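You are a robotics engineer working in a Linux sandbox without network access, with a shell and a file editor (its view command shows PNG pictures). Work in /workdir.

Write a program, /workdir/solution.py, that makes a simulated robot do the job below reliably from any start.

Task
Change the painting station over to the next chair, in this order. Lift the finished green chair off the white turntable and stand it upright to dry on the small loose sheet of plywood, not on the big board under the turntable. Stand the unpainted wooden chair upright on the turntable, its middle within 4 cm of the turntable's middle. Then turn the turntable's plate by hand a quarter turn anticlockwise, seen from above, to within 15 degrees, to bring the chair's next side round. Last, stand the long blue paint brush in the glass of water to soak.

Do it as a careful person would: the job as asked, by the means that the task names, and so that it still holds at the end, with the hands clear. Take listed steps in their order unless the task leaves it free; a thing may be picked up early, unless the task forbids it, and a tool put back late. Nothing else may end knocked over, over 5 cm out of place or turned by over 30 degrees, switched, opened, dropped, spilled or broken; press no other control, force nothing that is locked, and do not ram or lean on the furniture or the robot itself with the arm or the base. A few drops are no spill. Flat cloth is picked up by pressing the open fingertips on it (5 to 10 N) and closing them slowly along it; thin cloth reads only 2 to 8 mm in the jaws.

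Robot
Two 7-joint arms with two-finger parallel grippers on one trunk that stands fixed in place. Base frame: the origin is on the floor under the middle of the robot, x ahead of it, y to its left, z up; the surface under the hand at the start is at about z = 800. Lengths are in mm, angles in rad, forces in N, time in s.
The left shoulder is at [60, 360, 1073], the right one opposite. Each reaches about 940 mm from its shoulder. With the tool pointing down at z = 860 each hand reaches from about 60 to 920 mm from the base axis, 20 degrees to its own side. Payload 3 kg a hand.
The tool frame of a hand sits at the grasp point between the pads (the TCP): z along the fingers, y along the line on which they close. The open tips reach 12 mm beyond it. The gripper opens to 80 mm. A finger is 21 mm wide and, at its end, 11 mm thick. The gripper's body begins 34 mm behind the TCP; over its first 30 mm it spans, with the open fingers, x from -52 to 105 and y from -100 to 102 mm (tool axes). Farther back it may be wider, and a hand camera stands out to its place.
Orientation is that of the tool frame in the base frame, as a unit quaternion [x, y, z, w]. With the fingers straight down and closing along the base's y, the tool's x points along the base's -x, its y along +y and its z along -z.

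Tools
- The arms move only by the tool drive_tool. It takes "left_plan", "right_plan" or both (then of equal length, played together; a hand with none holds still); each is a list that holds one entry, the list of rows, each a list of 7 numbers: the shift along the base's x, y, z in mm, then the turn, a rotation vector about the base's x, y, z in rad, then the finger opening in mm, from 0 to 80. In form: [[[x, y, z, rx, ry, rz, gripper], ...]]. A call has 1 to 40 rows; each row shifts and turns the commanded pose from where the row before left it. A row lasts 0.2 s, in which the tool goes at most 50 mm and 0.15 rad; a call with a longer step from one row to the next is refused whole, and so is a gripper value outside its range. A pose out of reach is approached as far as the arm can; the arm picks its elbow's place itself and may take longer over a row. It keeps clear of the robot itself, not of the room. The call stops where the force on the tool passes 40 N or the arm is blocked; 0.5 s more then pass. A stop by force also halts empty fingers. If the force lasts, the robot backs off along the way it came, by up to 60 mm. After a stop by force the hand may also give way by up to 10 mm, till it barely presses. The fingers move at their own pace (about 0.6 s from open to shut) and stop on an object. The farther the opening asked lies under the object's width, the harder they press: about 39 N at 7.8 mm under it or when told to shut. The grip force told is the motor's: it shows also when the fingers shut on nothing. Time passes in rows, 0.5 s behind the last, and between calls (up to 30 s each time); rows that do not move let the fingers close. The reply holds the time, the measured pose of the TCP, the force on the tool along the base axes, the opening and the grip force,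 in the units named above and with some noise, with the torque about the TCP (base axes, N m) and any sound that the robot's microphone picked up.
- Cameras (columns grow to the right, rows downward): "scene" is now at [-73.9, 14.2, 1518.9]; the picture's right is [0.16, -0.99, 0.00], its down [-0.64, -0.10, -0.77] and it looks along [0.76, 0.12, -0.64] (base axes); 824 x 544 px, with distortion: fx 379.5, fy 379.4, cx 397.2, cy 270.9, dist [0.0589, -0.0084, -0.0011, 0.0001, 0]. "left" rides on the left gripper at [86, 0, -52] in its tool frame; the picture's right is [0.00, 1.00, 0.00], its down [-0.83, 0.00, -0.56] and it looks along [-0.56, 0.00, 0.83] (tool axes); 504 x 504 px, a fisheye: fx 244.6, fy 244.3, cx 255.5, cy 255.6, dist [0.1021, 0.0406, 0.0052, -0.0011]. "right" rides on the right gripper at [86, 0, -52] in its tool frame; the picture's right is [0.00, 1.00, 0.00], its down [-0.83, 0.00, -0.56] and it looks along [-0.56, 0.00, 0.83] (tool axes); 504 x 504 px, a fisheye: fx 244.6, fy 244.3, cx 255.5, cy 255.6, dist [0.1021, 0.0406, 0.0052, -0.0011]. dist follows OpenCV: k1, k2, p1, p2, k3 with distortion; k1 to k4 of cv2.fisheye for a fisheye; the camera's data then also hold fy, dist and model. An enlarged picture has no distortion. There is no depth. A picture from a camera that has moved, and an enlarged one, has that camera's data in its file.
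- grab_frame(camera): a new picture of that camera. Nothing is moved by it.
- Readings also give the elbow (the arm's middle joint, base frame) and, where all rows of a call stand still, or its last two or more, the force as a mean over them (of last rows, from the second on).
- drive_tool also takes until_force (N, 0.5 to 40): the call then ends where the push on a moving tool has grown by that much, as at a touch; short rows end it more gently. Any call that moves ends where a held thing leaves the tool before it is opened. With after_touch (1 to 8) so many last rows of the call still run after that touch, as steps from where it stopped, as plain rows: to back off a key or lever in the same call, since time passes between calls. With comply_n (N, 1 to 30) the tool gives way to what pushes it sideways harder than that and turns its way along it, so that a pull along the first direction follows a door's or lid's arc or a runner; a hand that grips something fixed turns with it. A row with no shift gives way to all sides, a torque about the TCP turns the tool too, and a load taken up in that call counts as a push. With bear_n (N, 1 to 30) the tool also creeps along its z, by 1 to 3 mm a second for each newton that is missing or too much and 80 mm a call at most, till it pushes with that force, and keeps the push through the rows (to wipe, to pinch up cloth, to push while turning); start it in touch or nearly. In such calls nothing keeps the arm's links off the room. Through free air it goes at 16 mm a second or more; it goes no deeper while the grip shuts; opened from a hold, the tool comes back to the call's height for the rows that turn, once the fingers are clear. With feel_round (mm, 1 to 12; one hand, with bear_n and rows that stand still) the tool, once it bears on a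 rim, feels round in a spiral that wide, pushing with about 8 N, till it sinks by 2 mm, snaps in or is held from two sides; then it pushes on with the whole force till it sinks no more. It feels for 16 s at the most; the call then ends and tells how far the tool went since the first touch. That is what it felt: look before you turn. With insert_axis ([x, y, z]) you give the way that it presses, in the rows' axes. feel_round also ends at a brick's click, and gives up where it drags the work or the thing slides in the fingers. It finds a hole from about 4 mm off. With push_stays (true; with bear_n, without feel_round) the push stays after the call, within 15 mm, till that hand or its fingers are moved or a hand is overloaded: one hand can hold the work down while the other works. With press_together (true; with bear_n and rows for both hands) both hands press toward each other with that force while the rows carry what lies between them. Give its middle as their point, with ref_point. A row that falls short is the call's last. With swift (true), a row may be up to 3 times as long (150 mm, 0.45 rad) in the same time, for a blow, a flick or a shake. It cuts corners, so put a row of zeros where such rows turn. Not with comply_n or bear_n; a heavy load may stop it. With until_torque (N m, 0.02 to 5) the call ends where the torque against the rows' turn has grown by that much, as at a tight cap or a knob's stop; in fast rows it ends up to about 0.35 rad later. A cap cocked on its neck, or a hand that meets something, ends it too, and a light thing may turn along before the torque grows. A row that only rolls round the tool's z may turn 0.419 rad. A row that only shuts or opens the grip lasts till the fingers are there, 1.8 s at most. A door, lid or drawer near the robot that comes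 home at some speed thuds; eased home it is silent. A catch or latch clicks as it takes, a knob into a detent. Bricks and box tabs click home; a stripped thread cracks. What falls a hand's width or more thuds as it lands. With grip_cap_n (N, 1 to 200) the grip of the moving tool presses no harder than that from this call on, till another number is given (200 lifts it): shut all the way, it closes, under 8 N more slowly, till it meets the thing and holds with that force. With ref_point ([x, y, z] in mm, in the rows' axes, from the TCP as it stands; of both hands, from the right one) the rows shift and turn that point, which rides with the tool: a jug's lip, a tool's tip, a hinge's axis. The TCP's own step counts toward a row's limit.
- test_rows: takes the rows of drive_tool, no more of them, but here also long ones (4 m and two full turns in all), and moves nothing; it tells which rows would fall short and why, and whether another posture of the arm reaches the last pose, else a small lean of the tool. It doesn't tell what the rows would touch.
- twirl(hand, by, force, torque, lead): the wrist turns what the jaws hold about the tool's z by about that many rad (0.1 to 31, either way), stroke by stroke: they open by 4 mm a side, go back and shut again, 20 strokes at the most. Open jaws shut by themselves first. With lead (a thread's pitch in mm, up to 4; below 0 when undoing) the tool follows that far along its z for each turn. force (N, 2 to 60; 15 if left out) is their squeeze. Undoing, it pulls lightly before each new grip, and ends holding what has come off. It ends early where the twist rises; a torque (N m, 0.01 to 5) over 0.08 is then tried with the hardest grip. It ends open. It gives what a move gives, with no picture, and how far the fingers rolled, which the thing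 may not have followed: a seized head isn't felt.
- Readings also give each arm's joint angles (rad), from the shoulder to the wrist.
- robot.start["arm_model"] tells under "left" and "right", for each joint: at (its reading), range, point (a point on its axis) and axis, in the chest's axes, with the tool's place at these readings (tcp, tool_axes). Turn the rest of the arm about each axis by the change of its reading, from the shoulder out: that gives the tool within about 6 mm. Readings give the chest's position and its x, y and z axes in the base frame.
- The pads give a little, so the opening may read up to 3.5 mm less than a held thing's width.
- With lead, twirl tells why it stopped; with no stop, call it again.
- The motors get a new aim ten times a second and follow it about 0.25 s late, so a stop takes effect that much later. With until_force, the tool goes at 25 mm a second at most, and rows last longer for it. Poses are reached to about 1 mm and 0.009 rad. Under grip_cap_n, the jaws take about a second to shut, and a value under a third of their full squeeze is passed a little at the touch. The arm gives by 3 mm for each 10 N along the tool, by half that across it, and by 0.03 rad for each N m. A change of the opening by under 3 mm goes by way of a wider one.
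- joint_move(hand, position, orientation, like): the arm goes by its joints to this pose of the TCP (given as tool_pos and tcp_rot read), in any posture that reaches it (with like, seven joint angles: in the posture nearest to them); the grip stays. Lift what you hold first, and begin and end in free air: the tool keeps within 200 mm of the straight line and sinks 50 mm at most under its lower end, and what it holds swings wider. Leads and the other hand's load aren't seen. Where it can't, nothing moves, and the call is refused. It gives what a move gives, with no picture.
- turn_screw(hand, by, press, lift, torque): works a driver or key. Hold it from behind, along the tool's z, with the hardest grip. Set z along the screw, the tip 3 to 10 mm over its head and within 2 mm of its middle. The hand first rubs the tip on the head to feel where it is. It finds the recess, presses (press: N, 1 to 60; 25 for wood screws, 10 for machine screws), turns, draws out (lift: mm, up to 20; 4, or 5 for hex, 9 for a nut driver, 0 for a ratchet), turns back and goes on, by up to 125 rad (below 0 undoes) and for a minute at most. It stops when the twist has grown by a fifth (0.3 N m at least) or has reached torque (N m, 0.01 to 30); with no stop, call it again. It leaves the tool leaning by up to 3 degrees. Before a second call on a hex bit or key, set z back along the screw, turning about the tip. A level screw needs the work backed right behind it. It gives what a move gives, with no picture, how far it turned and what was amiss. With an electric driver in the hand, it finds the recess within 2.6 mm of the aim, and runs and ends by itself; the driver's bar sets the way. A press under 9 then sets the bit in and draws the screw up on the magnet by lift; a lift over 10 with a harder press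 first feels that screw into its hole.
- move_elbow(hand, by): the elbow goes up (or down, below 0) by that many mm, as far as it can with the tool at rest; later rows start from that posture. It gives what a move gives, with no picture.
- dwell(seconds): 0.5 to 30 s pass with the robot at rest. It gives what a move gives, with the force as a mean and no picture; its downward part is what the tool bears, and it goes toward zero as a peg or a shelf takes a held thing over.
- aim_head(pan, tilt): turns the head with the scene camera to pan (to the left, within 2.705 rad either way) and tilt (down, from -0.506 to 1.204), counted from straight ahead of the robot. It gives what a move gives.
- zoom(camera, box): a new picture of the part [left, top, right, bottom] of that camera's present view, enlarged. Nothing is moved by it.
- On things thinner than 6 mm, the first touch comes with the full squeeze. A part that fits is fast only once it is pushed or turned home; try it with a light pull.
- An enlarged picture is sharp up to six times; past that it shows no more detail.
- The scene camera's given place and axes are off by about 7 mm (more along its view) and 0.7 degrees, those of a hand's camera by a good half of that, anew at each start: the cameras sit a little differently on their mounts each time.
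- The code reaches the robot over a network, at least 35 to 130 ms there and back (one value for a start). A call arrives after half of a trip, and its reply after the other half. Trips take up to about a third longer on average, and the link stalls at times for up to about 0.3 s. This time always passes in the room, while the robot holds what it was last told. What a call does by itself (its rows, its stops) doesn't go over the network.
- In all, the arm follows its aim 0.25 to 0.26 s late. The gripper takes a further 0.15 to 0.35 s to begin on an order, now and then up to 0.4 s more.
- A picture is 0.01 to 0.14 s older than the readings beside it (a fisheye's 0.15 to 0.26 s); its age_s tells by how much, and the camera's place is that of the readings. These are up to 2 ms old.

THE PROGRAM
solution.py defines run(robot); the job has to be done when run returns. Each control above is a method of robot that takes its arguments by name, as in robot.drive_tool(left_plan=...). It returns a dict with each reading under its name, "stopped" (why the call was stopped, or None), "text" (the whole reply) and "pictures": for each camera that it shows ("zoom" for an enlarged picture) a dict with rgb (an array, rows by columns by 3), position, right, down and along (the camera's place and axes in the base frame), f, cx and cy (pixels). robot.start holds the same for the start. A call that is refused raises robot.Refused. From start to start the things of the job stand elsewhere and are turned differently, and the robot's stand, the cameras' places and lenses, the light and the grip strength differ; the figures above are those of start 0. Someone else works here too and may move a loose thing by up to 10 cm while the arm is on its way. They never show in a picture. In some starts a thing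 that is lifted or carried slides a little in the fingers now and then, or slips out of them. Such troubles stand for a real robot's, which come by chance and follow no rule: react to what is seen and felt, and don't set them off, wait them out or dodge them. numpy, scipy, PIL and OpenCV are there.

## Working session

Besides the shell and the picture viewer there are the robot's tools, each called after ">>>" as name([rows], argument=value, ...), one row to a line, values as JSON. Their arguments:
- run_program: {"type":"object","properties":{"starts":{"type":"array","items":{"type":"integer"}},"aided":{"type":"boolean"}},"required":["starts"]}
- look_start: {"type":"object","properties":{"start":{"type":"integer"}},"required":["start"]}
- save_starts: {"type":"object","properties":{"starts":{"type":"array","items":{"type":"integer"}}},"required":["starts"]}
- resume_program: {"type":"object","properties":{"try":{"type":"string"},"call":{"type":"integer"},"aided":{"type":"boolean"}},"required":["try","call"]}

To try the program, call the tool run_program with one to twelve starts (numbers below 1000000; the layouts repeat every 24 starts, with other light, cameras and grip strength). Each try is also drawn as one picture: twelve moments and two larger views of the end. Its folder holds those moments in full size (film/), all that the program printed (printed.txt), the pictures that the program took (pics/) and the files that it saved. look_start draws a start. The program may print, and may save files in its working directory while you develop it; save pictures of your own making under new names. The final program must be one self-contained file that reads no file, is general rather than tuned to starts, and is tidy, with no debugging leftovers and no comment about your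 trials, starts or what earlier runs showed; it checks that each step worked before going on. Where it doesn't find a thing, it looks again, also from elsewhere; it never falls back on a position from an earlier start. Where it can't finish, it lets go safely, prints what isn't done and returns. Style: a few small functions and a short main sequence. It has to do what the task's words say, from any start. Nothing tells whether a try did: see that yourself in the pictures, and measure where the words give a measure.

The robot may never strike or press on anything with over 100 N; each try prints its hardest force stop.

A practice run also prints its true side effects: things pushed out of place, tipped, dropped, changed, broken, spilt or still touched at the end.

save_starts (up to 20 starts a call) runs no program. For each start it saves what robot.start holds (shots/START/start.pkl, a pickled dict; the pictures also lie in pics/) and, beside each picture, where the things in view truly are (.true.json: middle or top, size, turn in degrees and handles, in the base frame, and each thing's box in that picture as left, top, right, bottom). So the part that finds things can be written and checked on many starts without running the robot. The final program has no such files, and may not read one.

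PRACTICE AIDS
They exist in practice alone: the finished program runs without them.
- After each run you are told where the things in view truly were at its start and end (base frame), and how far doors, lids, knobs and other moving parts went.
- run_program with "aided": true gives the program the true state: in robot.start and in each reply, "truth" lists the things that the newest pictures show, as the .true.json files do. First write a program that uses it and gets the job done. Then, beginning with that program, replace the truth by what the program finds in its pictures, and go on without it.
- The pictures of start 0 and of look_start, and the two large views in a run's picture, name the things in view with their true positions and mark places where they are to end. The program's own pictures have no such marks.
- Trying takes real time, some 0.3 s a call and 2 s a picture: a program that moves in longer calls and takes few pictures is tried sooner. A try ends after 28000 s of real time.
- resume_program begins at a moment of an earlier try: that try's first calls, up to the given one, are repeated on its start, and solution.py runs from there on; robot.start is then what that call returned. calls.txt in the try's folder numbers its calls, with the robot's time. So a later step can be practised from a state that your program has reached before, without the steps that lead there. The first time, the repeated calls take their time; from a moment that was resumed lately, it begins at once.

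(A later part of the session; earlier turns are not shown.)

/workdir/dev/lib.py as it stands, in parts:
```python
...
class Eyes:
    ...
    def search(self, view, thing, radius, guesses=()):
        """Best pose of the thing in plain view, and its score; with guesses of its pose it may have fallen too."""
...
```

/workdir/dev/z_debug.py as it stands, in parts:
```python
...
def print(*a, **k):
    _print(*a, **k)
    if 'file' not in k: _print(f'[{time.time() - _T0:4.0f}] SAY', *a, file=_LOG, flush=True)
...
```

```bash
cd /workdir; cat src/h_hand.py src/m_main.py
```

```text
# ---------------------------------------------------------------- carrying

# Ways to set a thing down: its poses on a base, the poses from which the base is looked at before, and their costs.
Goals = namedtuple('Goals', 'base poses lookouts costs')
# Which of a thing's grasps to use, the posture from which to come down to it, and where to take the thing.
Plan = namedtuple('Plan', 'index hover goals cost')


def backed(tool):
    """The tool drawn back from a grasp, though never downward."""
    return hoisted(tool @ pose(-70 * Z), np.zeros((1, 3)), tool[..., 2, 3])


def plan_carry(room, q, thing, grasp, goals):
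    """The way from posture q with the thing in hand: (tool poses from the lift to the goal, which goal, cost)."""
    arm, start = room.arm, room.arm.forward(q[None])[0][0]
    corners = moved(np.linalg.inv(grasp.tool), thing.corners)
    ends = goals.base.pose @ goals.poses @ grasp.tool
    hands = moved(ends, PALM)
    roomy = (goals.base.distance(hands).min(1) > 6) & (hands[..., 2].min(1) > TABLE_Z + 15)
    which = np.flatnonzero(np.isfinite(goals.costs) & roomy)
    if len(which):
        postures, strain = arm.postures(ends[which])
        gaps = room.clearances(postures, grasp.opening, thing, ignored=thing).min(1)
        which = which[np.isfinite(strain) & (gaps > -30)]
    ends = ends[which]
    load = moved(start, corners)
    floor = PLATE_Z if room.turntable.distance(load).min() < 25 else TABLE_Z
    neighbour = min(room.turntable, room.glass, key=lambda other: other.distance(load).min())
    away = unit((load.mean(0) - neighbour.pose[:3, 3]) * (1, 1, 0))
    for extra, aside in ((0, 0), (70, 0), (0, 80), (70, 140), (150, 0)) if len(which) else ():
        lookouts = pose(extra * Z) @ goals.base.pose @ goals.lookouts[which] @ grasp.tool
        level = max(moved(lookouts, corners)[..., 2].min(), floor + 55 + extra)
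        lift = pose(aside * away) @ hoisted(start, corners, level)
        overs = pose((lookouts - ends)[:, 2:3, 3] * Z) @ ends
        up, effort_up = arm.follow(q, [start[None], lift[None]])
        if effort_up[0] + tightness(room.load_clearances(up[0], thing, grasp.tool, 0), True) == np.inf:
            continue
        there, effort = arm.follow(up[0, -1], [np.broadcast_to(lift, ends.shape), lookouts, overs])
        down, effort_down = arm.follow(there[:, -1], [overs, ends, backed(ends), hoisted(backed(ends), HAND, HIGH + 5)])

        def surcharge(i):
            cost = tightness(room.load_clearances(there[i], thing, grasp.tool, 22), True)
            if np.isfinite(cost):
                way = np.vstack([up[0], there[i], down[i]])
                cost += tightness(room.clearances(way, grasp.opening, thing, ignored=thing), True)
            return cost

        i, cost = cheapest(goals.costs[which] + (extra + aside) / 150 + effort + effort_down / 2, surcharge)
        if i is not None:
            return [lift, lookouts[i], overs[i], ends[i]], which[i], cost
    return None, None, np.inf


def plan_pick(room, thing, goals):
    """The best grasp with which the thing can be brought to one of the goals; its cost is inf if there is none."""
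    arm = room.arm
    tools = thing.pose @ np.array([grasp.tool for grasp in thing.grasps])
    stepped = [room.on_step(tool, grasp.opening) for tool, grasp in zip(tools, thing.grasps)]
    which = np.flatnonzero((moved(tools, PALM)[..., 2].min(1) > TABLE_Z + 15) & ~np.array(stepped))
    if not len(which):
        return Plan(None, None, goals, np.inf)
    tools = tools[which]
    q, costs = arm.postures(tools)
    tracks, effort = arm.follow(q, [tools, backed(tools), hoisted(backed(tools), HAND, HIGH + 5)])
    costs += effort + [thing.grasps[k].cost for k in which] + 1.5 * np.maximum(0, -tools[:, 2, 0])

    def surcharge(i):
        grasp = thing.grasps[which[i]]
        near = tightness(room.clearances(tracks[i], grasp.opening, thing))
        return near + 0.5 * plan_carry(room, q[i], thing, grasp, goals)[2] if np.isfinite(near) else near

    i, cost = cheapest(costs, surcharge, 4)
    return Plan(None, None, goals, cost) if i is None else Plan(which[i], tracks[i, -1], goals, cost)


def free_places(room, thing, rest=np.eye(4)):
    """Goals on the bare table or board, to put a thing down in that way and take it anew; a few for each heading."""
    ahead, aside, turns = grid(np.arange(-560, -190, 60), np.arange(-50, 500, 60), np.arange(0, 360, 45)).T
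    corners = moved(rest, thing.corners)
    rest = pose(-np.r_[corners[:, :2].mean(0), corners[:, 2].min()]) @ rest
    poses = pose(np.c_[ahead, aside, 0 * ahead]) @ spin(Z, turns) @ rest
    points = moved(room.board.pose @ poses, thing.edges[::3, 0])
    free = np.min([other.distance(points).min(1) for other in room.obstacles(thing)], axis=0)
    off_sheet, off_board = [flat.distance(points * (1, 1, 0) + (TABLE_Z - 20) * Z) for flat in (room.sheet, room.board)]
    on_board, margin = off_board.max(1) < -10, 45 if thing is room.brush else 15
    even = (off_sheet.min(1) > margin + 10) & (on_board | (off_board.min(1) > margin))
    poses[on_board, 2, 3] += BOARD_Z - TABLE_Z
    handy = -poses[:, 0, 0] if thing is room.brush else -poses[:, 0, 1] - poses[:, 0, 2]
    elsewhere = thing.shift(room.board.pose @ poses, thing.pose) > 60
    costs = 1 - handy / 2 + 2 * np.maximum(0, 1 - free / 160)
    costs = np.where(even & elsewhere & (free > 40), costs, np.inf).reshape(-1, 8)
    costs[np.argsort(np.argsort(costs, 0), 0) >= 7] = np.inf
    return Goals(room.board, poses, pose(60 * Z) @ poses, costs.ravel())


def onward_costs(room, thing, places, goals):
    """What it would cost to take the thing on to the goals, for a few of the likeliest places; else inf."""
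    here, costs = thing.pose, np.full(len(places.costs), np.inf)
    for i in np.argsort(places.costs)[:min(24, np.isfinite(places.costs).sum())]:
        thing.pose = places.base.pose @ places.poses[i]
        if np.isfinite(costs).sum() < 6:
            costs[i] = plan_pick(room, thing, goals).cost
    thing.pose = here
    return costs


def plan_move(room, thing, goals):
    """A plan that takes the thing to a goal or, where that is awkward, first to a free place."""
    plans = [plan_pick(room, thing, goals)]
    for rest in [np.eye(4), *thing.rests[:4 * int(thing.pose[2, 2] < 0.9)]] if plans[0].cost > 5 else []:
        places = free_places(room, thing, rest)
        plans.append(plan_pick(room, thing, places))
        if plans[-1].index is not None:
            face_down = rest[2, 2] < -0.5
            costs = onward_costs(room, thing, places, free_places(room, thing) if face_down else goals)
            plan = plan_pick(room, thing, places._replace(costs=np.where(costs < plans[0].cost - 2.5, costs, np.inf)))
            if plan.index is not None:
                return plan
    return next((plan for plan in plans if plan.index is not None), None)


def pushes(room, thing, count=20000):
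    """The likeliest poses for the shut fingertips beside the thing, the ways to push it from them, and their costs."""
    draw, points, ways = np.random.default_rng(), moved(thing.pose, thing.edges[:, 0]), spin(Z, range(0, 360, 10))
    floor = max(TABLE_Z, points[:, 2].min())
    lengthwise = np.ptp(points @ ways[:, :3, 0].T, axis=0)
    way_costs = 3 * room.crowding(thing, pose(65 * ways[:, :3, 0]) @ thing.pose) + lengthwise / 150
    way, spots = draw.choice(np.argsort(way_costs)[:12], count), draw.choice(points, count)
    behind, sideways, forward, yaw = draw.uniform((12, -0.3, 0, -55), (28, 0.3, 0.55, 55), (count, 4)).T
    yaw[::5] += 180
    tools = pose(spots) @ ways[way] @ pose(-np.outer(behind, X), np.c_[sideways, forward, 0 * yaw])
    tools = hoisted(tools @ spin(Z, yaw) @ spin(X, 180), fingers(0), floor)
    lever = np.abs(((spots - points.mean(0)) * ways[way, :3, 1]).sum(1))
    wedging = (forward ** 2 + sideways ** 2) * (4 + 8 * np.abs(np.sin(np.radians(yaw))))
    costs = way_costs[way] + (lever + spots[:, 2] - floor) / 60 + wedging
    hands = moved(tools, np.vstack([PALM, fingers(0)]))
    around = [other.distance(hands).min(1) for other in room.obstacles(thing)]
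    which = np.flatnonzero((np.min(around, axis=0) > 2) & (hands[:, :len(PALM), 2].min(1) > floor + 12))[:3000]
    hands = np.hstack([hands[which], moved(tools[which], box_skin((-10.5, -11, -8), (10.5, 11, 12), 4))])
    gaps = np.min([thing.distance(hands + up * Z).min(1) for up in range(0, 100, 20)], axis=0)
    costs = np.where(gaps > 2, costs[which] + np.maximum(0, 9 - gaps) / 5, np.inf)
    which = which[np.argsort(costs)[:400]]
    return tools[which], ways[way[which], :3, 0], np.sort(costs)[:400]


def plan_push(room, thing):
    """A stroke of the shut fingertips that takes the thing toward free space: (posture above, first and last pose)."""
    arm, (firsts, ways, costs) = room.arm, pushes(room, thing)
    lasts = pose(85 * ways) @ firsts
    q, strain = arm.postures(firsts)
    up, effort_up = arm.follow(q, [firsts, hoisted(firsts, HAND, HIGH + 5)])
    on, effort_on = arm.follow(q, [firsts, lasts, hoisted(lasts, HAND, HIGH + 5)])
    tracks, effort = np.hstack([up, on]), effort_up + effort_on / 2
    i, _ = cheapest(costs + strain + effort,
                    lambda i: tightness(room.clearances(tracks[i], 0, thing, ignored=thing) + 4))
    if i is None:
        raise Failed(f'there is no way to take the {thing.name}')
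    return up[i, -1], firsts[i], lasts[i]


def touch_down(arm, target, before, beyond, step=0.6):
    """Lowers the tool; tells whether it met something between so far before and beyond the target."""
    if arm.go(pose(before * Z) @ target, step=4, until_force=3):
        return False
    return bool(arm.go(pose(-beyond * Z) @ target, step=step, until_force=2.2))


def approach(room, eyes, thing, grasp, hover):
    """Brings the hand to just before the grasp, making sure twice that the thing is still there."""
    planned = thing.pose
    found_again = thing.missed_at is not None and thing.shift(thing.missed_at, planned) < 15
    room.travel(hover)
    for close in (False, True):
        if close:
            room.arm.opening = grasp.opening
            room.arm.reach(backed(thing.pose @ grasp.tool))
        view = eyes.look()
        eyes.notice(view, thing)
        if close or view.share(thing, planned) > 0.8:
            if not (eyes.track(view, thing) or found_again) or thing.shift(thing.pose, planned) > 25:
                thing.missed_at = planned
                raise Failed(f'the {thing.name} is not where it was')


def pick(room, eyes, thing, plan):
    """Takes the thing as planned, and notes the grasp as it came out."""
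    arm, grasp = room.arm, thing.grasps[plan.index]
    thing.grasps[plan.index] = grasp._replace(cost=grasp.cost + 0.4)
    approach(room, eyes, thing, grasp, plan.hover)
    target = thing.pose @ grasp.tool
    try:
        if thing is room.brush:
            touch_down(arm, target, 8, 3.5)
        else:
            arm.go(target, step=4, until_force=3)
        if apart(arm.tool, target, HAND) > 8:
            raise Failed(f'the hand did not get round the {thing.name}')
        if arm.state['stopped']:
            arm.go(pose(0.8 * Z) @ arm.tool)
        width = arm.grip(0)
        if width < 2.5 or abs(width - grasp.width) > 4.5:
            raise Failed(f'the jaws closed to {width:.0f} mm, not on the {thing.name}')
    except Failed:
        thing.grasps = [other._replace(cost=other.cost + 0.5 * (np.linalg.norm((other.tool - grasp.tool)[:, 3]) < 25))
                        for other in thing.grasps]
        release(room, grasp.opening)
        raise
    thing.hold = grasp._replace(tool=np.linalg.solve(thing.pose, arm.tool))
    if thing.outlined:
        eyes.note_hold(thing)


def holding(arm, thing):
    """Tells whether the thing is still in the jaws, and brings its pose up to date with the hand's."""
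    if thing.hold:
        thing.pose = arm.tool @ np.linalg.inv(thing.hold.tool)
        if arm.read('width') < max(2.5, thing.hold.width - 10):
            thing.hold = None
    return bool(thing.hold)


def check_hold(room, eyes, thing):
    """Looks how the thing sits in the jaws now; returns the picture."""
    view = eyes.look()
    if thing.outlined:
        thing.hold = thing.hold._replace(tool=eyes.hold_of(view, thing))
    if not holding(room.arm, thing):
        raise Failed(f'the {thing.name} has slipped out')
    return view


def carry(room, eyes, thing, goals):
    """Takes the held thing near a goal and looks at both; returns the goal's pose."""
    arm, seen = room.arm, goals.base is room.board
    for count in range(4):
        higher = pose(70 * Z * (count == 1 and not seen))
        raised = goals._replace(lookouts=higher @ goals.lookouts)
        stops, goal, _ = plan_carry(room, arm.joints, thing, thing.hold, raised)
        if stops is None:
            continue
        arm.reach(stops[0], step=10)
        arm.reach(stops[1], step=25)
        view = check_hold(room, eyes, thing)
        eyes.notice(view, thing, goals.base)
        seen = goals.base is room.board or eyes.track(view, goals.base) or seen
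        place = goals.base.pose @ goals.poses[goal]
        if (seen or count) and apart(place @ thing.hold.tool, stops[3], HAND) < 30:
            return place
    raise Failed(f'there is no way to set the {thing.name} down')


def put(room, eyes, thing, goals):
    """Sets the held thing down at one of the goals, and lets go of it once it rests there."""
    arm = room.arm
    for _ in range(3 if thing.outlined else 1):
        place = carry(room, eyes, thing, goals)
        end = place @ thing.hold.tool
        arm.reach(pose((arm.tool - end)[2, 3] * Z) @ end)
        rests = touch_down(arm, end, 30, 24, step=1.2)
        check_hold(room, eyes, thing)
        if rests and thing.shift(pose((place - thing.pose)[2, 3] * Z) @ thing.pose, place) < 28:
            release(room, thing.hold.opening)
            thing.pose, thing.hold = place, None
            return
    raise Failed(f'the {thing.name} did not come to rest where it should')


def release(room, opening):
    room.arm.grip(opening)
    room.arm.go(backed(room.arm.tool), step=10)
    room.rise()


def put_aside(room, eyes, thing):
    """Gets rid of the thing gently if it is still held: on a free place, upright or lying, or else straight below."""
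    for rest in [np.eye(4), *thing.rests[:3]]:
        if holding(room.arm, thing):
            with suppress(Failed):
                put(room, eyes, thing, free_places(room, thing, rest))
    if holding(room.arm, thing):
        room.arm.go(pose(-300 * Z) @ room.arm.tool, step=3, until_force=2.5)
        opening, thing.hold = thing.hold.opening, None
        release(room, opening)


def push_clear(room, thing):
    """Pushes the thing out of a place where the hand can't take it."""
    arm, (hover, first, last) = room.arm, plan_push(room, thing)
    room.travel(hover)
    arm.grip(0)
    arm.reach(pose(70 * Z) @ first)
    touch_down(arm, first, 16, 2)
    arm.go(pose(2 * Z) @ arm.tool)
    start = arm.tool
    arm.go(pose((last - first)[:3, 3]) @ start, step=4, until_force=5)
    thing.pose = pose(0.7 * (arm.tool - start)[:3, 3] * (1, 1, 0)) @ thing.pose
    arm.go(pose(70 * Z - 0.1 * (last - first)[:3, 3]) @ arm.tool, step=6, until_force=5)


def bring(room, eyes, thing, goals, arrived):
    """Moves the thing to one of the goals, trying again till it is seen to have arrived."""
    for _ in range(12):
        try:
            plan = plan_move(room, thing, goals)
            if plan is None:
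                push_clear(room, thing)
            else:
                pick(room, eyes, thing, plan)
                put(room, eyes, thing, plan.goals)
        except Failed as trouble:
            print(f'Trying again: {trouble}')
            put_aside(room, eyes, thing)
        eyes.locate(thing)
        if arrived():
            return
    raise Failed(f'the {thing.name} could not be put in its place')


def plan_drag(room, degrees):
    """An arc for the shut fingertips near the plate's rim, pulling rather than shoving: (posture above, tool poses)."""
    arm, centre = room.arm, room.turntable.pose[:3, 3] * (1, 1, 0) + PLATE_Z * Z
    outward = np.degrees(np.arctan2(*(centre - arm.shoulder)[1::-1]))
    middles, tilts, yaws, shares = grid(outward + np.arange(100, 261, 10), (45, 55, 65), range(-30, 31, 15), (0, 0.4)).T
    arcs = []
    for turn in np.linspace(-degrees / 2, degrees / 2, int(abs(degrees) / 3) + 2):
        radius = PLATE_RADIUS - 15 - abs(degrees / 2 - turn) / 8  # widening, so that the tips can only slip backward
        tips = (pose(centre) @ spin(Z, middles + turn) @ pose((radius, 0, 15.5)))[:, :3, 3]
        arcs.append(pose(tips) @ spin(Z, outward + yaws + shares * turn) @ spin(Y, 180 - tilts) @ spin(Z, 180))
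    arcs = np.array(arcs)
    shove = (unit(np.diff(arcs[..., :3, 3], axis=0)) * arcs[1:, :, :3, 2]).sum(2).max(0)
    first, last = hoisted(pose(30 * Z) @ arcs[[0, -1]] @ pose(-20 * Z), HAND, HIGH + 5)
    q, strain = arm.postures(first)
    tracks, effort = arm.follow(q, [first, pose(30 * Z) @ arcs[0], *arcs[::4], arcs[-1], pose(30 * Z) @ arcs[-1], last])
    i, _ = cheapest(strain + effort + np.abs(tilts - 50) / 60 + np.maximum(0, shove),
                    lambda i: tightness(room.clearances(tracks[i], 0, room.turntable)))
    if i is None:
        raise Failed("the plate's rim is out of reach")
    return q[i], arcs[:, i]


def drag_plate(room, degrees):
    """Turns the plate by about that much."""
    arm, centre, (hover, arc) = room.arm, room.turntable.pose[:3, 3], plan_drag(room, degrees)
    room.travel(hover)
    arm.grip(0)
    arm.reach(pose(30 * Z) @ arc[0])
    if touch_down(arm, arc[0], 9, 6):
        path = pose((arm.tool - arc[0])[2, 3] * Z) @ arc[np.r_[0, 0, 0, :len(arc), -1]]
        arm.drive(path, bear_n=4, insert_axis=[0, 0, -1])
        room.wooden.pose = pose(centre, np.radians(degrees) * Z) @ pose(-centre) @ room.wooden.pose
    arm.go(pose(30 * Z) @ arm.tool, step=6)
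    arm.go(hoisted(arm.tool @ pose(-20 * Z), HAND, HIGH + 5))


# ---------------------------------------------------------------- the job

def standing(chair, level):
    return chair.pose[2, 2] > 0.98 and abs(chair.pose[2, 3] - level) < 12


def move_green_chair(room, eyes):
    along, turns = grid((0, -30, 30), np.arange(0, 360, 15)).T
    poses = pose(np.outer(along, X) + (SHEET_Z - TABLE_Z) * Z) @ spin(Z, turns) @ pose(-6 * Y)

    def arrived():
        feet = moved(np.linalg.inv(room.sheet.pose) @ room.green.pose, grid((-34, 34), (-29, 42), [0]))
        return standing(room.green, SHEET_Z) and (np.abs(feet[:, :2]) < (104, 74)).all()

    bring(room, eyes, room.green, Goals(room.sheet, poses, pose(60 * Z) @ poses, np.abs(along) / 40), arrived)


def off_centre(room):
    return np.linalg.norm((room.wooden.pose - room.turntable.pose)[:2, 3])


def move_wooden_chair(room, eyes):
    nearer, turns = grid((0, 10, 20), np.arange(0, 360, 15)).T
    towards = unit((room.arm.shoulder - room.turntable.pose[:3, 3]) * (1, 1, 0))
    poses = pose(np.outer(nearer, towards) + (PLATE_Z - TABLE_Z) * Z) @ spin(Z, turns)
    bring(room, eyes, room.wooden, Goals(room.turntable, poses, pose(55 * Z) @ poses, nearer / 15),
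          lambda: standing(room.wooden, PLATE_Z) and off_centre(room) < 30)


def turn_plate(room, eyes):
    """Turns the plate a quarter turn; the chair on it shows how far it has gone."""
    wanted = heading(room.wooden.pose) + 90
    for _ in range(5):
        missing = (wanted - heading(room.wooden.pose) + 180) % 360 - 180
        if abs(missing) < 6:
            return
        try:
            drag_plate(room, np.clip(missing, -95, 95))
        except Failed as trouble:
            print(f'Trying again: {trouble}')
        eyes.locate(room.wooden)
        if not standing(room.wooden, PLATE_Z) or off_centre(room) > 36:
            raise Failed('the wooden chair has left the middle of the plate')
    raise Failed('the plate did not turn as far as it should')


def soak_brush(room, eyes):
    turns, slopes, sides = grid(np.arange(0, 360, 20), (72, 62), (-110, 110)).T
    tips = np.outer(32 / np.tan(np.radians(slopes)), X) + 8 * Z
    poses = spin(Z, turns) @ pose(tips) @ spin(Y, slopes) @ pose(-112.5 * X)
    lookouts = pose(115 * Z) @ poses @ pose(np.outer(sides, Y) + 70 * Z)

    def arrived():
        tip = moved(np.linalg.inv(room.glass.pose) @ room.brush.pose, 112.5 * X[None])[0]
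        return room.brush.pose[2, 0] < -0.6 and np.hypot(*tip[:2]) < GLASS_RADIUS + 10

    bring(room, eyes, room.brush, Goals(room.glass, poses, lookouts, (72 - slopes) / 30), arrived)


def run(robot):
    room = Room(robot)
    eyes = Eyes(room)
    steps = [(move_green_chair, 'stand the green chair on the plywood sheet'),
             (move_wooden_chair, 'stand the wooden chair on the turntable'),
             (turn_plate, 'turn the plate a quarter turn'),
             (soak_brush, 'stand the brush in the glass')]
    try:
        eyes.get_bearings()
        room.park_idle_arm()
        eyes.survey()
        while steps:
            steps[0][0](room, eyes)
            print(f'Done: {steps.pop(0)[1]}')
    except Failed as trouble:
        print(f'Gave up: {trouble}. Not done: ' + '; '.join(text for _, text in steps))
        with suppress(Failed):
            room.rise()
```

```bash
cd /workdir; cat dev/util.py dev/z_debug.py dev/z_resume.py dev/t62.py dev/show.py dev/lg.sh; ls runs | tr '\n' ' '
```

```text
import sys,pickle,json,time,glob,os; sys.path.insert(0,'/workdir/dev')
from lib import *
np.set_printoptions(suppress=True,precision=2,linewidth=200)
def start(i):
    class Rb: pass
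    Rb.start=pickle.load(open(f'/workdir/shots/{i}/start.pkl','rb')); T={}
    for c in ['scene','left','right']:
        for t in json.load(open(f'/workdir/shots/{i}/pics/000_{c}.true.json'))['things']: T[t['name']]=t
    if 'turntable' not in T and 'turntable plate' in T: T['turntable']={'top':list(np.array(T['turntable plate']['centre'])+8*Z),'yaw':0}
    return Rb,T
def true_wall(T):
    p=T['turntable plate']; c=np.array(p['centre']); f=unit(c-p['handles'][0]); return frame(c*(1,1,0)+800*Z-187*np.cross(Z,f),np.cross(Z,f),Z)
def draw(view,things,scale=2,crop=None):
    im=cv2.resize(view.picture['rgb'],None,fx=scale,fy=scale,interpolation=cv2.INTER_CUBIC); al=[]
    for th,at in things:
        p,_=silhouette(view,th,at)
        if len(p)==0: continue
        uv=(view.project(moved(at,p))+.5)*scale-.5; al.append(uv)
        for u in uv: cv2.circle(im,tuple(u.round().astype(int)),1,(255,0,0),-1)
    if crop and al:
        al=np.vstack(al); a=np.maximum(al.min(0)-crop,0).astype(int); b=(al.max(0)+crop).astype(int); im=im[a[1]:b[1],a[0]:b[0]]
    return im
def sheet(ims,cols,h,out='/workdir/dev/m0.png'):
    ims=[cv2.resize(i if i.ndim==3 else np.dstack([(np.clip(i,0,1)*255).astype(np.uint8)]*3),(max(1,int(i.shape[1]*h/i.shape[0])),h),interpolation=cv2.INTER_AREA) for i in ims]
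    rows=[np.hstack(ims[i:i+cols]) for i in range(0,len(ims),cols)]; w=max(r.shape[1] for r in rows)
    cv2.imwrite(out,np.vstack([np.pad(r,((0,0),(0,w-r.shape[1]),(0,0))) for r in rows])[...,::-1])

NAMES={'green':'finished model chair','wooden':'small wooden chair','sheet':'plywood sheet','glass':'rinsing glass','brush':'blue art brush','turntable':'turntable'}
def truth_poses(T):
    out={}
    for k,n in NAMES.items():
        if n not in T: continue
        t=T[n]; c=np.array(t.get('centre',t.get('top')),float); yaw=t.get('yaw',t.get('yaw_deg',t.get('turn',0)))
        z={'green':c[2]-85,'wooden':c[2]-85,'sheet':800,'glass':800,'brush':c[2],'turntable':800}[k]
        out[k]=pose((c[0],c[1],z))@spin(Z,yaw)
    return out
def views(run):
    out,mount,wall=pickle.load(open(run+'/views.pkl','rb')); vs=[]; u=np.median([colour_cast(p['rgb']) for p,_ in out])
    for p,tool in out:
        h=make_hand(80); h.pose=tool; vs.append(View(p,np.clip(colour_cast(p['rgb']),u-.02,u+.02),mount).past(h))
    return vs,mount,wall
def true_room(i):
    Rb,T=start(i); TP=truth_poses(T); room=Room(Rb); room.wall.pose=true_wall(T)@pose(4*Y)
    for k,v in TP.items(): getattr(room,k).pose=v
    room.turntable.pose=pose(room.turntable.pose[:3,3]); room.glass.pose=pose(room.glass.pose[:3,3])
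    room.idle.state=dict(Rb.start); room.idle.state['left_joint angles']=[-0.57,-0.9,-0.33,2.46,-0.25,1.56,-0.78]
    room.arm.wall=room.wall.pose; room.board.pose=room.others.pose=room.brink.pose=frame(room.turntable.pose[:3,3],room.wall.pose[:3,1],Z)
    return room
import functools
@functools.cache
def usual(run): return np.median([colour_cast(cv2.imdecode(pickle.load(open(f,'rb'))['png'],1)) for f in sorted(glob.glob(f'/workdir/runs/{run}/view*.pkl'))[:7]])
def load(run,k):
    d=pickle.load(open(f'/workdir/runs/{run}/view{k:02d}.pkl','rb')); p=dict(d['picture']); p['rgb']=cv2.imdecode(d['png'],1)
    h=make_hand(d['width']); h.pose=d['tool']; u=usual(run); v=View(p,np.clip(colour_cast(p['rgb']),u-.02,u+.02),d['mount']).past(h); v.d=d; v.TP=truth_poses(d['truth']); return v
THINGS=dict(green=make_chair('green chair','green'),wooden=make_chair('wooden chair','wood'),brush=make_brush(),sheet=make_sheet(),glass=make_glass(),turntable=make_turntable())
BACK=pose(-70*Z)


# ---- development logging
import pickle, time
np.set_printoptions(suppress=True, precision=1, linewidth=220)
_LOG = open('log.txt', 'w'); _T0 = time.time(); _TRUTH = {}; _N = [0, 0]; _VIEWS = []
_NAMES = {'green chair': 'finished model chair', 'wooden chair': 'small wooden chair', 'plywood sheet': 'plywood sheet', 'glass': 'rinsing glass', 'brush': 'blue art brush', 'turntable': 'turntable'}
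def _log(*a): print(f'[{time.time() - _T0:4.0f}]', *a, file=_LOG, flush=True)
def _desc(thing, at):
    if at is None: return 'none'
    c = moved(at, np.array([[0, 0, {'g': 85, 'w': 85}.get(thing.name[0], 0) if 'chair' in thing.name else 0]]))[0]
    s = f'{c} yaw {heading(at):.1f} tilt {np.degrees(np.arccos(np.clip(at[2, 2], -1, 1))):.1f}'
    t = _TRUTH.get(_NAMES.get(thing.name))
    if t: s += f"  TRUE {t.get('centre', t.get('top'))} yaw {t.get('yaw')} tilt {t.get('tilt')}"
    return s
def _wrap(cls, name, after):
    old = getattr(cls, name) if cls else globals()[name]
    def new(*a, **k):
        try:
            r = old(*a, **k)
        except Exception as e:
            _log(name, 'RAISED', repr(e)); raise
        after(r, *a, **k); return r
    setattr(cls, name, new) if cls else globals().__setitem__(name, new)
def _call(r, arm, name, **k):
    _N[0] += 1
    if name != 'dwell':
        s = arm.state
        _log(f'  #{_N[0]}', name[:5], arm.side[0], 't', s['t'], arm.read('tool_pos'), 'F', arm.read('ft_force'), 'w', arm.read('width'), {a: b for a, b in k.items() if a in ('until_force', 'bear_n')} or '', (s['stopped'] or '')[:110], [x for x in s if 'reach' in x] or '')
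_wrap(Arm, 'call', _call)
_grab = View.__init__
class _Spy:
    def __init__(self, robot): self._r = robot
    def __getattr__(self, n): return getattr(self._r, n)
    def grab_frame(self, **k):
        r = self._r.grab_frame(**k); _N[0] += 1; _TRUTH.clear(); _TRUTH.update({t['name']: t for t in r.get('truth', [])}); return r
def _look(v, eyes):
    p = {k: x for k, x in v.picture.items() if k != 'rgb'}
    _VIEWS.append(dict(picture=p, png=cv2.imencode('.png', v.picture['rgb'])[1], tool=eyes.arm.tool, width=float(eyes.arm.read('width')), mount=eyes.mount, truth=dict(_TRUTH), q=eyes.arm.joints,
                       poses={t.name: t.pose for t in eyes.room.things + [eyes.room.wall]}))
    pickle.dump(_VIEWS[-1], open(f'view{len(_VIEWS) - 1:02d}.pkl', 'wb')); _log(f'#{_N[0]} VIEW', len(_VIEWS) - 1, 'q', eyes.arm.joints.round(2).tolist())
_wrap(Eyes, 'look', _look)
_print = print
def print(*a, **k):
    _print(*a, **k)
    if 'file' not in k: _print(f'[{time.time() - _T0:4.0f}] SAY', *a, file=_LOG, flush=True)
_wrap(Eyes, 'search', lambda r, e, v, t, rad, *k: (r[1] > t.sure - 0.05 or rad < 1000 or k) and _log('search', t.name, rad, f'{r[1]:.2f}', _desc(t, r[0])))
_wrap(Eyes, 'track', lambda r, e, v, t: _log('track', t.name, r, f'{settle(e.unblocked(v, t), t, t.pose)[1]:.2f}', _desc(t, t.pose)))
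_wrap(None, 'likeness', lambda r, a, b: _log(f'likeness {r:.2f} px {len(a)}'))
_wrap(Eyes, 'hold_of', lambda r, e, v, t: (lambda h: _log('hold', t.name, f'shift {t.shift(np.linalg.inv(r), np.linalg.inv(h)):.1f}', _desc(t, e.arm.tool @ np.linalg.inv(r)), 'assumed', _desc(t, e.arm.tool @ np.linalg.inv(h)).split('TRUE')[0]))(e.taken[0]))
_wrap(None, 'plan_move', lambda r, room, t, g: _log('PLAN', t.name, None) if r is None else _log('PLAN', t.name, 'to', r.goals.base.name, r.index is not None and (r[0], t.grasps[r[0]].width, t.grasps[r[0]].tool[:3, 3], 'z', (t.pose @ t.grasps[r[0]].tool)[:3, 2].round(2).tolist())))
for _n in ('pick', 'put', 'drag_plate', 'push_clear'): _wrap(None, _n, lambda r, *a, _n=_n: _log(_n, 'ok'))
_wrap(Eyes, 'get_bearings', lambda r, e: _log('wall', e.room.wall.pose[:3, 3], heading(e.room.wall.pose).round(1), 'mount', e.mount[:3, 3]))
_run = run
def run(robot):
    try:
        _run(_Spy(robot))
    finally:
        _log('END')

def _resume(robot, run, k):
    robot = _Spy(robot); room = Room(robot); eyes = Eyes(room)
    d = pickle.load(open(f'/workdir/runs/{run}/view{k:02d}.pkl', 'rb'))
    for t in room.things + [room.wall]: t.pose = d['poses'][t.name]
    room.arm.wall = room.wall.pose; eyes.mount = d['mount']
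    room.arm.opening = round(float(room.arm.read('width')))
    room.board.pose = room.others.pose = room.brink.pose = frame(room.turntable.pose[:3, 3], room.wall.pose[:3, 1], Z)
    return room, eyes
from util import *
run=sys.argv[1]; ims=[]
for k in map(int,sys.argv[2].split(',')):
    v=load(run,k); im=v.picture['rgb'].copy(); uv=v.project(np.array([eval(sys.argv[3])],float))[0].astype(int); cv2.circle(im,tuple(uv),45,(255,0,0),1); cv2.putText(im,str(k),(5,20),0,.7,(255,255,0),2); ims.append(im)
sheet(ims,4,400)
from util import *
# show.py run k,k,k [thing]  : views with the believed pose (next view's record) drawn, mask darkened
run=sys.argv[1]; ims=[]
for k in map(int,sys.argv[2].split(',')):
    v=load(run,k); th=[]
    for n in sys.argv[3].split(',') if len(sys.argv)>3 else []:
        if n in v.TP: th.append((THINGS[n],v.TP[n]))
    im=draw(v,th,1); cv2.putText(im,str(k),(5,20),0,.7,(255,255,0),2); ims.append(im)
sheet(ims,3,504)
# usage: lg.sh run [from-line to-line]  : all lines
sed -n "${2:-1},${3:-9999}p" /workdir/runs/$1/log.txt | sed -E 's/ +/ /g; s/\[ /[/g; s/stopped in row/row/; s/\(right hand\)//; s/the force on the tool changed by as much.*/FORCE/; s/np.int64//; s/array//' | cut -c1-${W:-200}
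003_start0 004_start0 005_start0 006_start0 007_start0 007_start10 007_start14 007_start2 007_start23 007_start6 008_start4 009_start0 009_start1 009_start10 009_start2 009_start3 009_start5 010_start24 010_start29 010_start30 010_start31 010_start33 010_start37 010_start39 010_start42 011_start24 011_start29 011_start30 011_start42 011_start51 011_start70 012_start101 012_start103 012_start104 012_start107 012_start108 012_start112 012_start113 012_start114 012_start115 012_start116 012_start117 012_start118 013_start120 013_start121 013_start122 013_start123 013_start124 013_start126 013_start129 013_start130 013_start133 013_start134 013_start135 013_start143 014_start2 015_start122 015_start130 015_start135 016_start122 017_start122 018_start122 019_start122 020_start122 021_start122 022_start122 023_start122 024_start122 025_start122 026_start122 027_start122 028_start200 028_start201 028_start202 028_start203 028_start204 028_start205 028_start206 028_start207 028_start208 028_start209 028_start210 028_start211 029_start101 029_start106 029_start116 029_start130 029_start154 029_start178 029_start202 029_start205 029_start209 029_start34 029_start58 029_start82 030_start212 030_start213 030_start214 030_start215 030_start216 030_start217 030_start218 030_start219 030_start220 030_start221 030_start222 030_start223 031_start103 031_start202 031_start216 031_start222 031_start224 031_start225 031_start226 031_start227 032_start103 033_start103 
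```

```bash
cd /workdir; grep -E "search|VIEW" runs/033_start103/log.txt | sed -E 's/ +/ /g' | grep search | cut -c1-130 | head -40; ls runs/033_start103 | head -50 | tr '\n' ' '
```

```text
[ 89] search wooden chair 150 0.61 [960. -88.3 814.6] yaw -23.9 tilt 128.6
[ 151] search wooden chair 150 0.56 [1061.1 -177.4 888.8] yaw 14.4 tilt 65.4
[ 275] search wooden chair 280 0.51 [733.3 -65.3 852.8] yaw 74.5 tilt 132.2
[ 425] search wooden chair inf 0.53 [ 681.7 -164.7 871.9] yaw -126.7 tilt 89.0
[ 567] search wooden chair inf 0.54 [ 943.9 -113.9 835.4] yaw -45.6 tilt 137.2
[ 747] search wooden chair inf 0.61 [325.7 -75.7 855.9] yaw -156.5 tilt 88.2
[ 860] search wooden chair inf 0.40 [ 973.6 -130.5 829.3] yaw -55.5 tilt 128.1
[ 992] search wooden chair inf 0.57 [632.5 16.2 872.8] yaw 16.7 tilt 111.3
[1147] search wooden chair inf 0.60 [937.5 53.9 863.2] yaw 133.2 tilt 95.9
[1270] search wooden chair inf 0.51 [ 736.2 -309.6 885.9] yaw 157.7 tilt 121.6
[1368] search wooden chair inf 0.66 [320. -22.6 834.9] yaw -67.2 tilt 122.5
[1476] search wooden chair inf 0.67 [309.4 -27.7 840.7] yaw -66.1 tilt 121.8
[1695] search wooden chair 150 0.60 [295.1 23.2 894. ] yaw -159.0 tilt 0.0
[1738] search wooden chair 150 0.64 [371.7 -18. 931.9] yaw 112.5 tilt 22.0
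[1792] search wooden chair 280 0.51 [663.5 -26.4 864.2] yaw 75.4 tilt 122.9
[1874] search wooden chair inf 0.66 [ 617.6 -148.4 902.1] yaw -41.4 tilt 12.9
[1984] search wooden chair inf 0.52 [ 689.8 -116.5 854.9] yaw 4.5 tilt 118.8
[2017] search wooden chair inf 0.76 [648.2 -88.8 897. ] yaw 137.0 tilt 0.0
[2158] search wooden chair inf 0.52 [ 686.1 -169.6 854.2] yaw 100.9 tilt 125.2
[2348] search wooden chair inf 0.63 [327.7 -81. 860.5] yaw -156.6 tilt 87.6
[2489] search wooden chair inf 0.53 [351.3 -12.4 862.1] yaw 112.6 tilt 91.7
[2651] search wooden chair inf 0.56 [350.2 104. 832. ] yaw -118.2 tilt 104.5
[2794] search wooden chair inf 0.61 [403.1 1.8 894. ] yaw 20.8 tilt 0.0
[2987] search wooden chair inf 0.62 [ 665.7 -210.7 896.2] yaw -135.6 tilt 47.9
[3085] search wooden chair inf 0.52 [ 720.5 -202.9 861. ] yaw -144.5 tilt 96.6
[3193] search wooden chair inf 0.53 [234. 49.4 904.6] yaw -51.0 tilt 40.8
[3346] search wooden chair inf 0.62 [939.9 57. 859.8] yaw 134.9 tilt 96.8
[3475] search wooden chair inf 0.63 [ 994.5 -141.6 858.3] yaw 147.6 tilt 118.5
[3579] search wooden chair inf 0.65 [581.6 -74.2 850.7] yaw 42.9 tilt 87.6
[3714] search wooden chair inf 0.54 [ 960.2 -111.8 829.2] yaw -34.2 tilt 132.1
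[3847] search wooden chair inf 0.58 [723.9 135.4 891.4] yaw 16.9 tilt 114.7
[3964] search wooden chair inf 0.52 [689.6 25.1 888.5] yaw 63.2 tilt 135.8
calls.txt film film.png log.txt pics printed.txt solution.py view00.pkl view01.pkl view02.pkl view03.pkl view04.pkl view05.pkl view06.pkl view07.pkl view08.pkl view09.pkl view10.pkl view11.pkl view12.pkl view13.pkl view14.pkl view15.pkl view16.pkl view17.pkl view18.pkl view19.pkl view20.pkl view21.pkl view22.pkl view23.pkl view24.pkl view25.pkl view26.pkl view27.pkl view28.pkl view29.pkl view30.pkl view31.pkl 
```

```bash
cd /workdir/dev; OMP_NUM_THREADS=1 python3 t62.py 033_start103 4,5,6,7,8,9,10,11 "(996,-144,844)"
```

```text
(no output)
```

View /workdir/dev/m0.png

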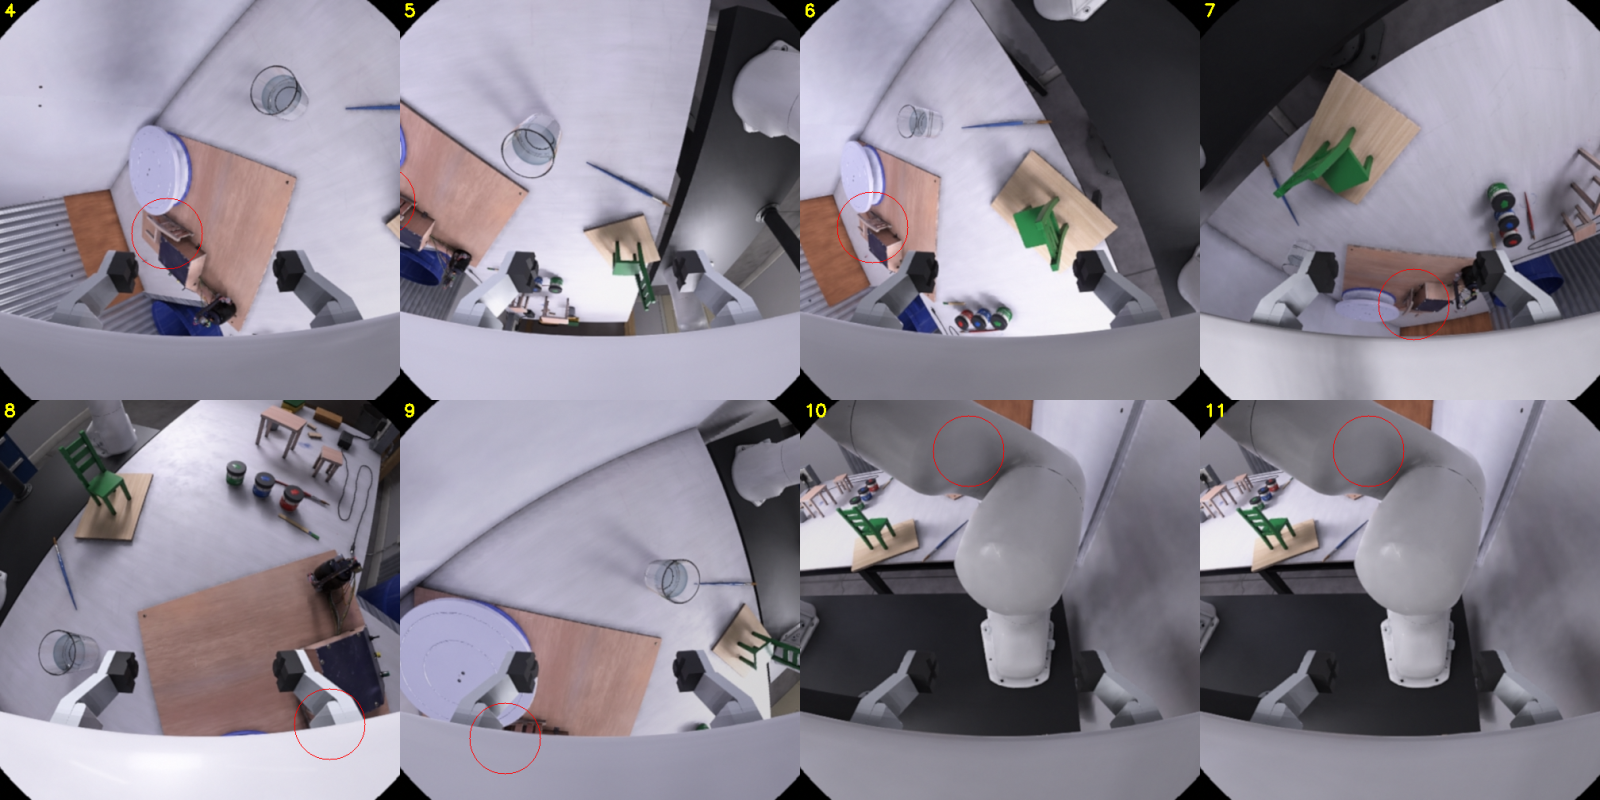

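```bash
cd /workdir; n=$(grep -n "VIEW 9 " runs/033_start103/log.txt | cut -d: -f1); W=170 sh dev/lg.sh 033_start103 $n $((n+45))
```

```text
[1171] #44 VIEW 9 q [0.05, 0.42, 0.04, 1.38, -0.19, 1.71, -0.99]
[1270] search wooden chair inf 0.51 [736.2 -309.6 885.9] yaw 157.7 tilt 121.6
[1283] #45 joint r t 708.4 [571.5 -309.6 1266.8] F [0.3 -0.1 -0.4] w 79.6 
[1284] #46 joint r t 710.2 [481.7 -202.4 1340. ] F [-0.9 0.4 -0.2] w 79.6 
[1285] #47 joint r t 712.1 [488.5 -103.8 1250.3] F [-1.1 -0.3 -0.4] w 79.6 
[1286] #48 joint r t 714.2 [277.2 -373.7 1471.9] F [0.5 -0.2 -0.6] w 79.6 
[1287] #49 joint r t 716.2 [-121.3 -382.4 1465.8] F [0.5 0.4 -0.2] w 79.6 
[1288] #50 joint r t 718.6 [-280.6 -130.9 1297.6] F [0.1 0.2 -0.2] w 79.6 
[1289] #51 joint r t 720.4 [-245.1 -206.9 1180.6] F [-0.9 1.1 -0.9] w 79.6 
[1290] #52 joint r t 722.3 [-122. -324.9 1103. ] F [-0.3 0.9 0. ] w 79.6 
[1292] #54 VIEW 10 q [-1.91, -1.03, -1.15, 2.45, -0.18, 2.29, 0.83]
[1368] search wooden chair inf 0.66 [320. -22.6 834.9] yaw -67.2 tilt 122.5
[1405] call RAISED Failed('a move was refused: it found no way there; nothing moved')
[1415] call RAISED Failed('a move was refused: it found no way there; nothing moved')
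[1426] #56 VIEW 11 q [-1.91, -1.03, -1.15, 2.45, -0.18, 2.29, 0.83]
[1476] search wooden chair inf 0.67 [309.4 -27.7 840.7] yaw -66.1 tilt 121.8
[1476] track plywood sheet True 0.70 [326.8 70.3 800. ] yaw 112.8 tilt 0.0
[1477] track glass False 0.02 [501.7 -273.8 800. ] yaw 0.0 tilt 0.0
[1478] track brush True 0.60 [333.2 -151.7 803.6] yaw 148.8 tilt 0.0
[1478] track green chair True 0.78 [322.2 75.7 894. ] yaw -97.0 tilt 0.0
[1616] PLAN wooden chair to board ((143), 10, ([28.5, -25. , 28. ]), 'z', [-0.34, 0.03, -0.94])
[1617] pick RAISED Failed('there is no free way for the arm')
[1617] SAY Trying again: there is no free way for the arm
[1657] #57 joint r t 796.3 [-191.9 -235.1 1233. ] F [-0.2 -0.2 -1. ] w 79.6 
[1659] #58 joint r t 798.2 [-35.6 -380.8 1402.8] F [0.9 0.3 -0.5] w 79.6 
[1661] #59 joint r t 800.1 [272.7 -324.5 1437.5] F [0.7 0.6 -0.6] w 79.6 
[1662] #60 joint r t 802.2 [489.2 -104.1 1249.5] F [0.6 0.3 0. ] w 79.6 
[1664] #61 joint r t 804.0 [395.5 -51.4 1205.8] F [1.1 0.8 -0.6] w 79.6 
[1666] #62 joint r t 806.0 [284.3 24.9 1105.5] F [0.1 -0.4 -0.9] w 79.6 
[1670] #64 VIEW 12 q [-0.02, -0.55, 0.96, 2.27, 0.34, 1.27, 1.79]
[1695] search wooden chair 150 0.60 [295.1 23.2 894. ] yaw -159.0 tilt 0.0
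[1711] #65 joint r t 834.7 [379.1 -118.6 1090.9] F [-0.4 -0.2 -0.5] w 79.6 
[1713] #67 VIEW 13 q [0.16, -0.37, 0.12, 2.49, 0.87, 1.4, 0.98]
[1738] search wooden chair 150 0.64 [371.7 -18. 931.9] yaw 112.5 tilt 22.0
[1756] #68 joint r t 863.4 [465.9 -14.9 1111.9] F [0. 0.7 0.4] w 79.6 
[1760] #70 VIEW 14 q [0.49, 0.21, 0.07, 1.68, 0.37, 1.72, 1.67]
[1792] search wooden chair 280 0.51 [663.5 -26.4 864.2] yaw 75.4 tilt 122.9
[1812] #71 joint r t 896.1 [542.9 -90.1 1106.8] F [-0.4 0.5 -0.5] w 79.6 
[1814] #72 joint r t 897.5 [599.9 -193.4 1102.9] F [-0.5 0.2 -0.5] w 79.6 
[1817] #74 VIEW 15 q [0.02, 0.65, 0.06, 1.2, 0.65, 2.21, 0.74]
[1874] search wooden chair inf 0.66 [617.6 -148.4 902.1] yaw -41.4 tilt 12.9
[1897] #75 joint r t 929.9 [569.4 -162.8 1163.9] F [0.1 0.4 0.7] w 79.6 
[1899] #76 joint r t 931.9 [604.9 -174.6 1145.7] F [-0.1 0.5 0.1] w 79.6 
[1901] #77 joint r t 933.8 [642.6 -188.8 1132. ] F [-0.4 -0.2 0.3] w 79.6 
[1903] #78 joint r t 935.9 [680.5 -204.9 1126. ] F [0.7 -0.7 -0.6] w 79.6 
[1905] #79 joint r t 937.9 [718.4 -222.4 1124.5] F [-0.8 -0.1 -0.5] w 79.6 
```

```bash
cd /workdir; cat > dev/t63.py <<'E'
import re,glob,os
for run in sorted(glob.glob('/workdir/runs/*/log.txt')):
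    name=run.split('/')[-2]
    if name[:3] in ('033',) or not glob.glob(os.path.dirname(run)+'/view00.pkl'): continue
    k=None; out=[]
    for l in open(run):
        m=re.search(r'VIEW (\d+)',l)
        if m: k=int(m[1])
        m=re.search(r'search wooden chair (\S+) (\S+) \[(.*?)\] yaw (\S+) tilt (\S+)',l)
        if m and float(m[5])>1: out.append(f"{k}:{m[2]}@{','.join(str(int(float(x))) for x in m[3].split())}/{int(float(m[5]))}")
    if out: print(name,' '.join(out))
E
python3 dev/t63.py
```

```text
008_start4 9:0.61@760,-485,890/32 14:0.85@976,-384,957/1 15:0.91@973,-392,958/1
009_start5 11:0.68@694,-358,840/79
010_start29 12:0.70@990,-304,969/52
010_start30 20:0.88@570,-363,838/89 21:0.91@569,-363,836/89 22:0.91@569,-363,836/89 23:0.91@569,-363,836/89 24:0.91@569,-363,836/89 25:0.90@569,-363,836/89 26:0.91@569,-363,836/89 27:0.91@569,-363,836/89 28:0.91@569,-363,836/89
011_start30 16:0.46@741,-270,847/89 17:0.76@576,-411,839/87 18:0.81@574,-409,833/89 23:0.79@590,24,834/89 26:0.75@571,110,838/87 27:0.83@569,118,834/89 30:0.66@845,-130,851/91 31:0.60@846,-137,846/92 32:0.66@1032,-152,890/54 33:0.69@845,-131,850/91 38:0.81@616,14,834/91
011_start70 13:0.71@614,-264,840/83 14:0.70@615,-263,838/85 15:0.69@615,-263,838/85 16:0.70@615,-263,838/85 17:0.70@615,-263,838/85 18:0.70@615,-263,838/85 19:0.70@615,-263,838/85 20:0.70@615,-263,838/85 21:0.70@615,-263,838/85 22:0.69@615,-263,838/85 23:0.70@615,-263,838/85
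012_start113 28:0.47@668,-267,859/79 30:0.51@732,-393,869/53 31:0.64@723,-384,877/11 32:0.60@387,49,884/56 33:0.49@198,601,861/77 34:0.45@646,-71,902/20 35:0.44@736,-363,839/132 36:0.65@495,164,891/19 37:0.63@571,-104,875/52 38:0.72@439,312,902/11 39:0.68@408,297,896/35
012_start115 23:0.67@754,-444,833/99 24:0.82@747,-443,838/84 25:0.76@749,-443,836/83 28:0.55@706,-189,846/85 29:0.45@770,21,907/27 30:0.49@678,-136,917/16 31:0.55@734,-163,891/13 32:0.63@629,-191,861/55 33:0.67@669,-170,840/91 34:0.76@669,-163,846/91
031_start103 16:0.76@893,-205,917/88 17:0.71@894,-202,915/86 23:0.69@702,-146,849/88 26:0.65@762,-140,853/90 27:0.68@764,-131,847/89 28:0.65@772,-139,844/89 29:0.59@766,-132,846/88 30:0.56@615,-117,913/171 31:0.54@593,-18,895/125 32:0.58@601,-4,879/104 33:0.65@761,-127,839/85 34:0.66@334,-78,878/45 35:0.62@415,-16,908/147 36:0.65@765,-127,846/89 37:0.46@33,665,827/129 38:0.56@601,31,909/107
```

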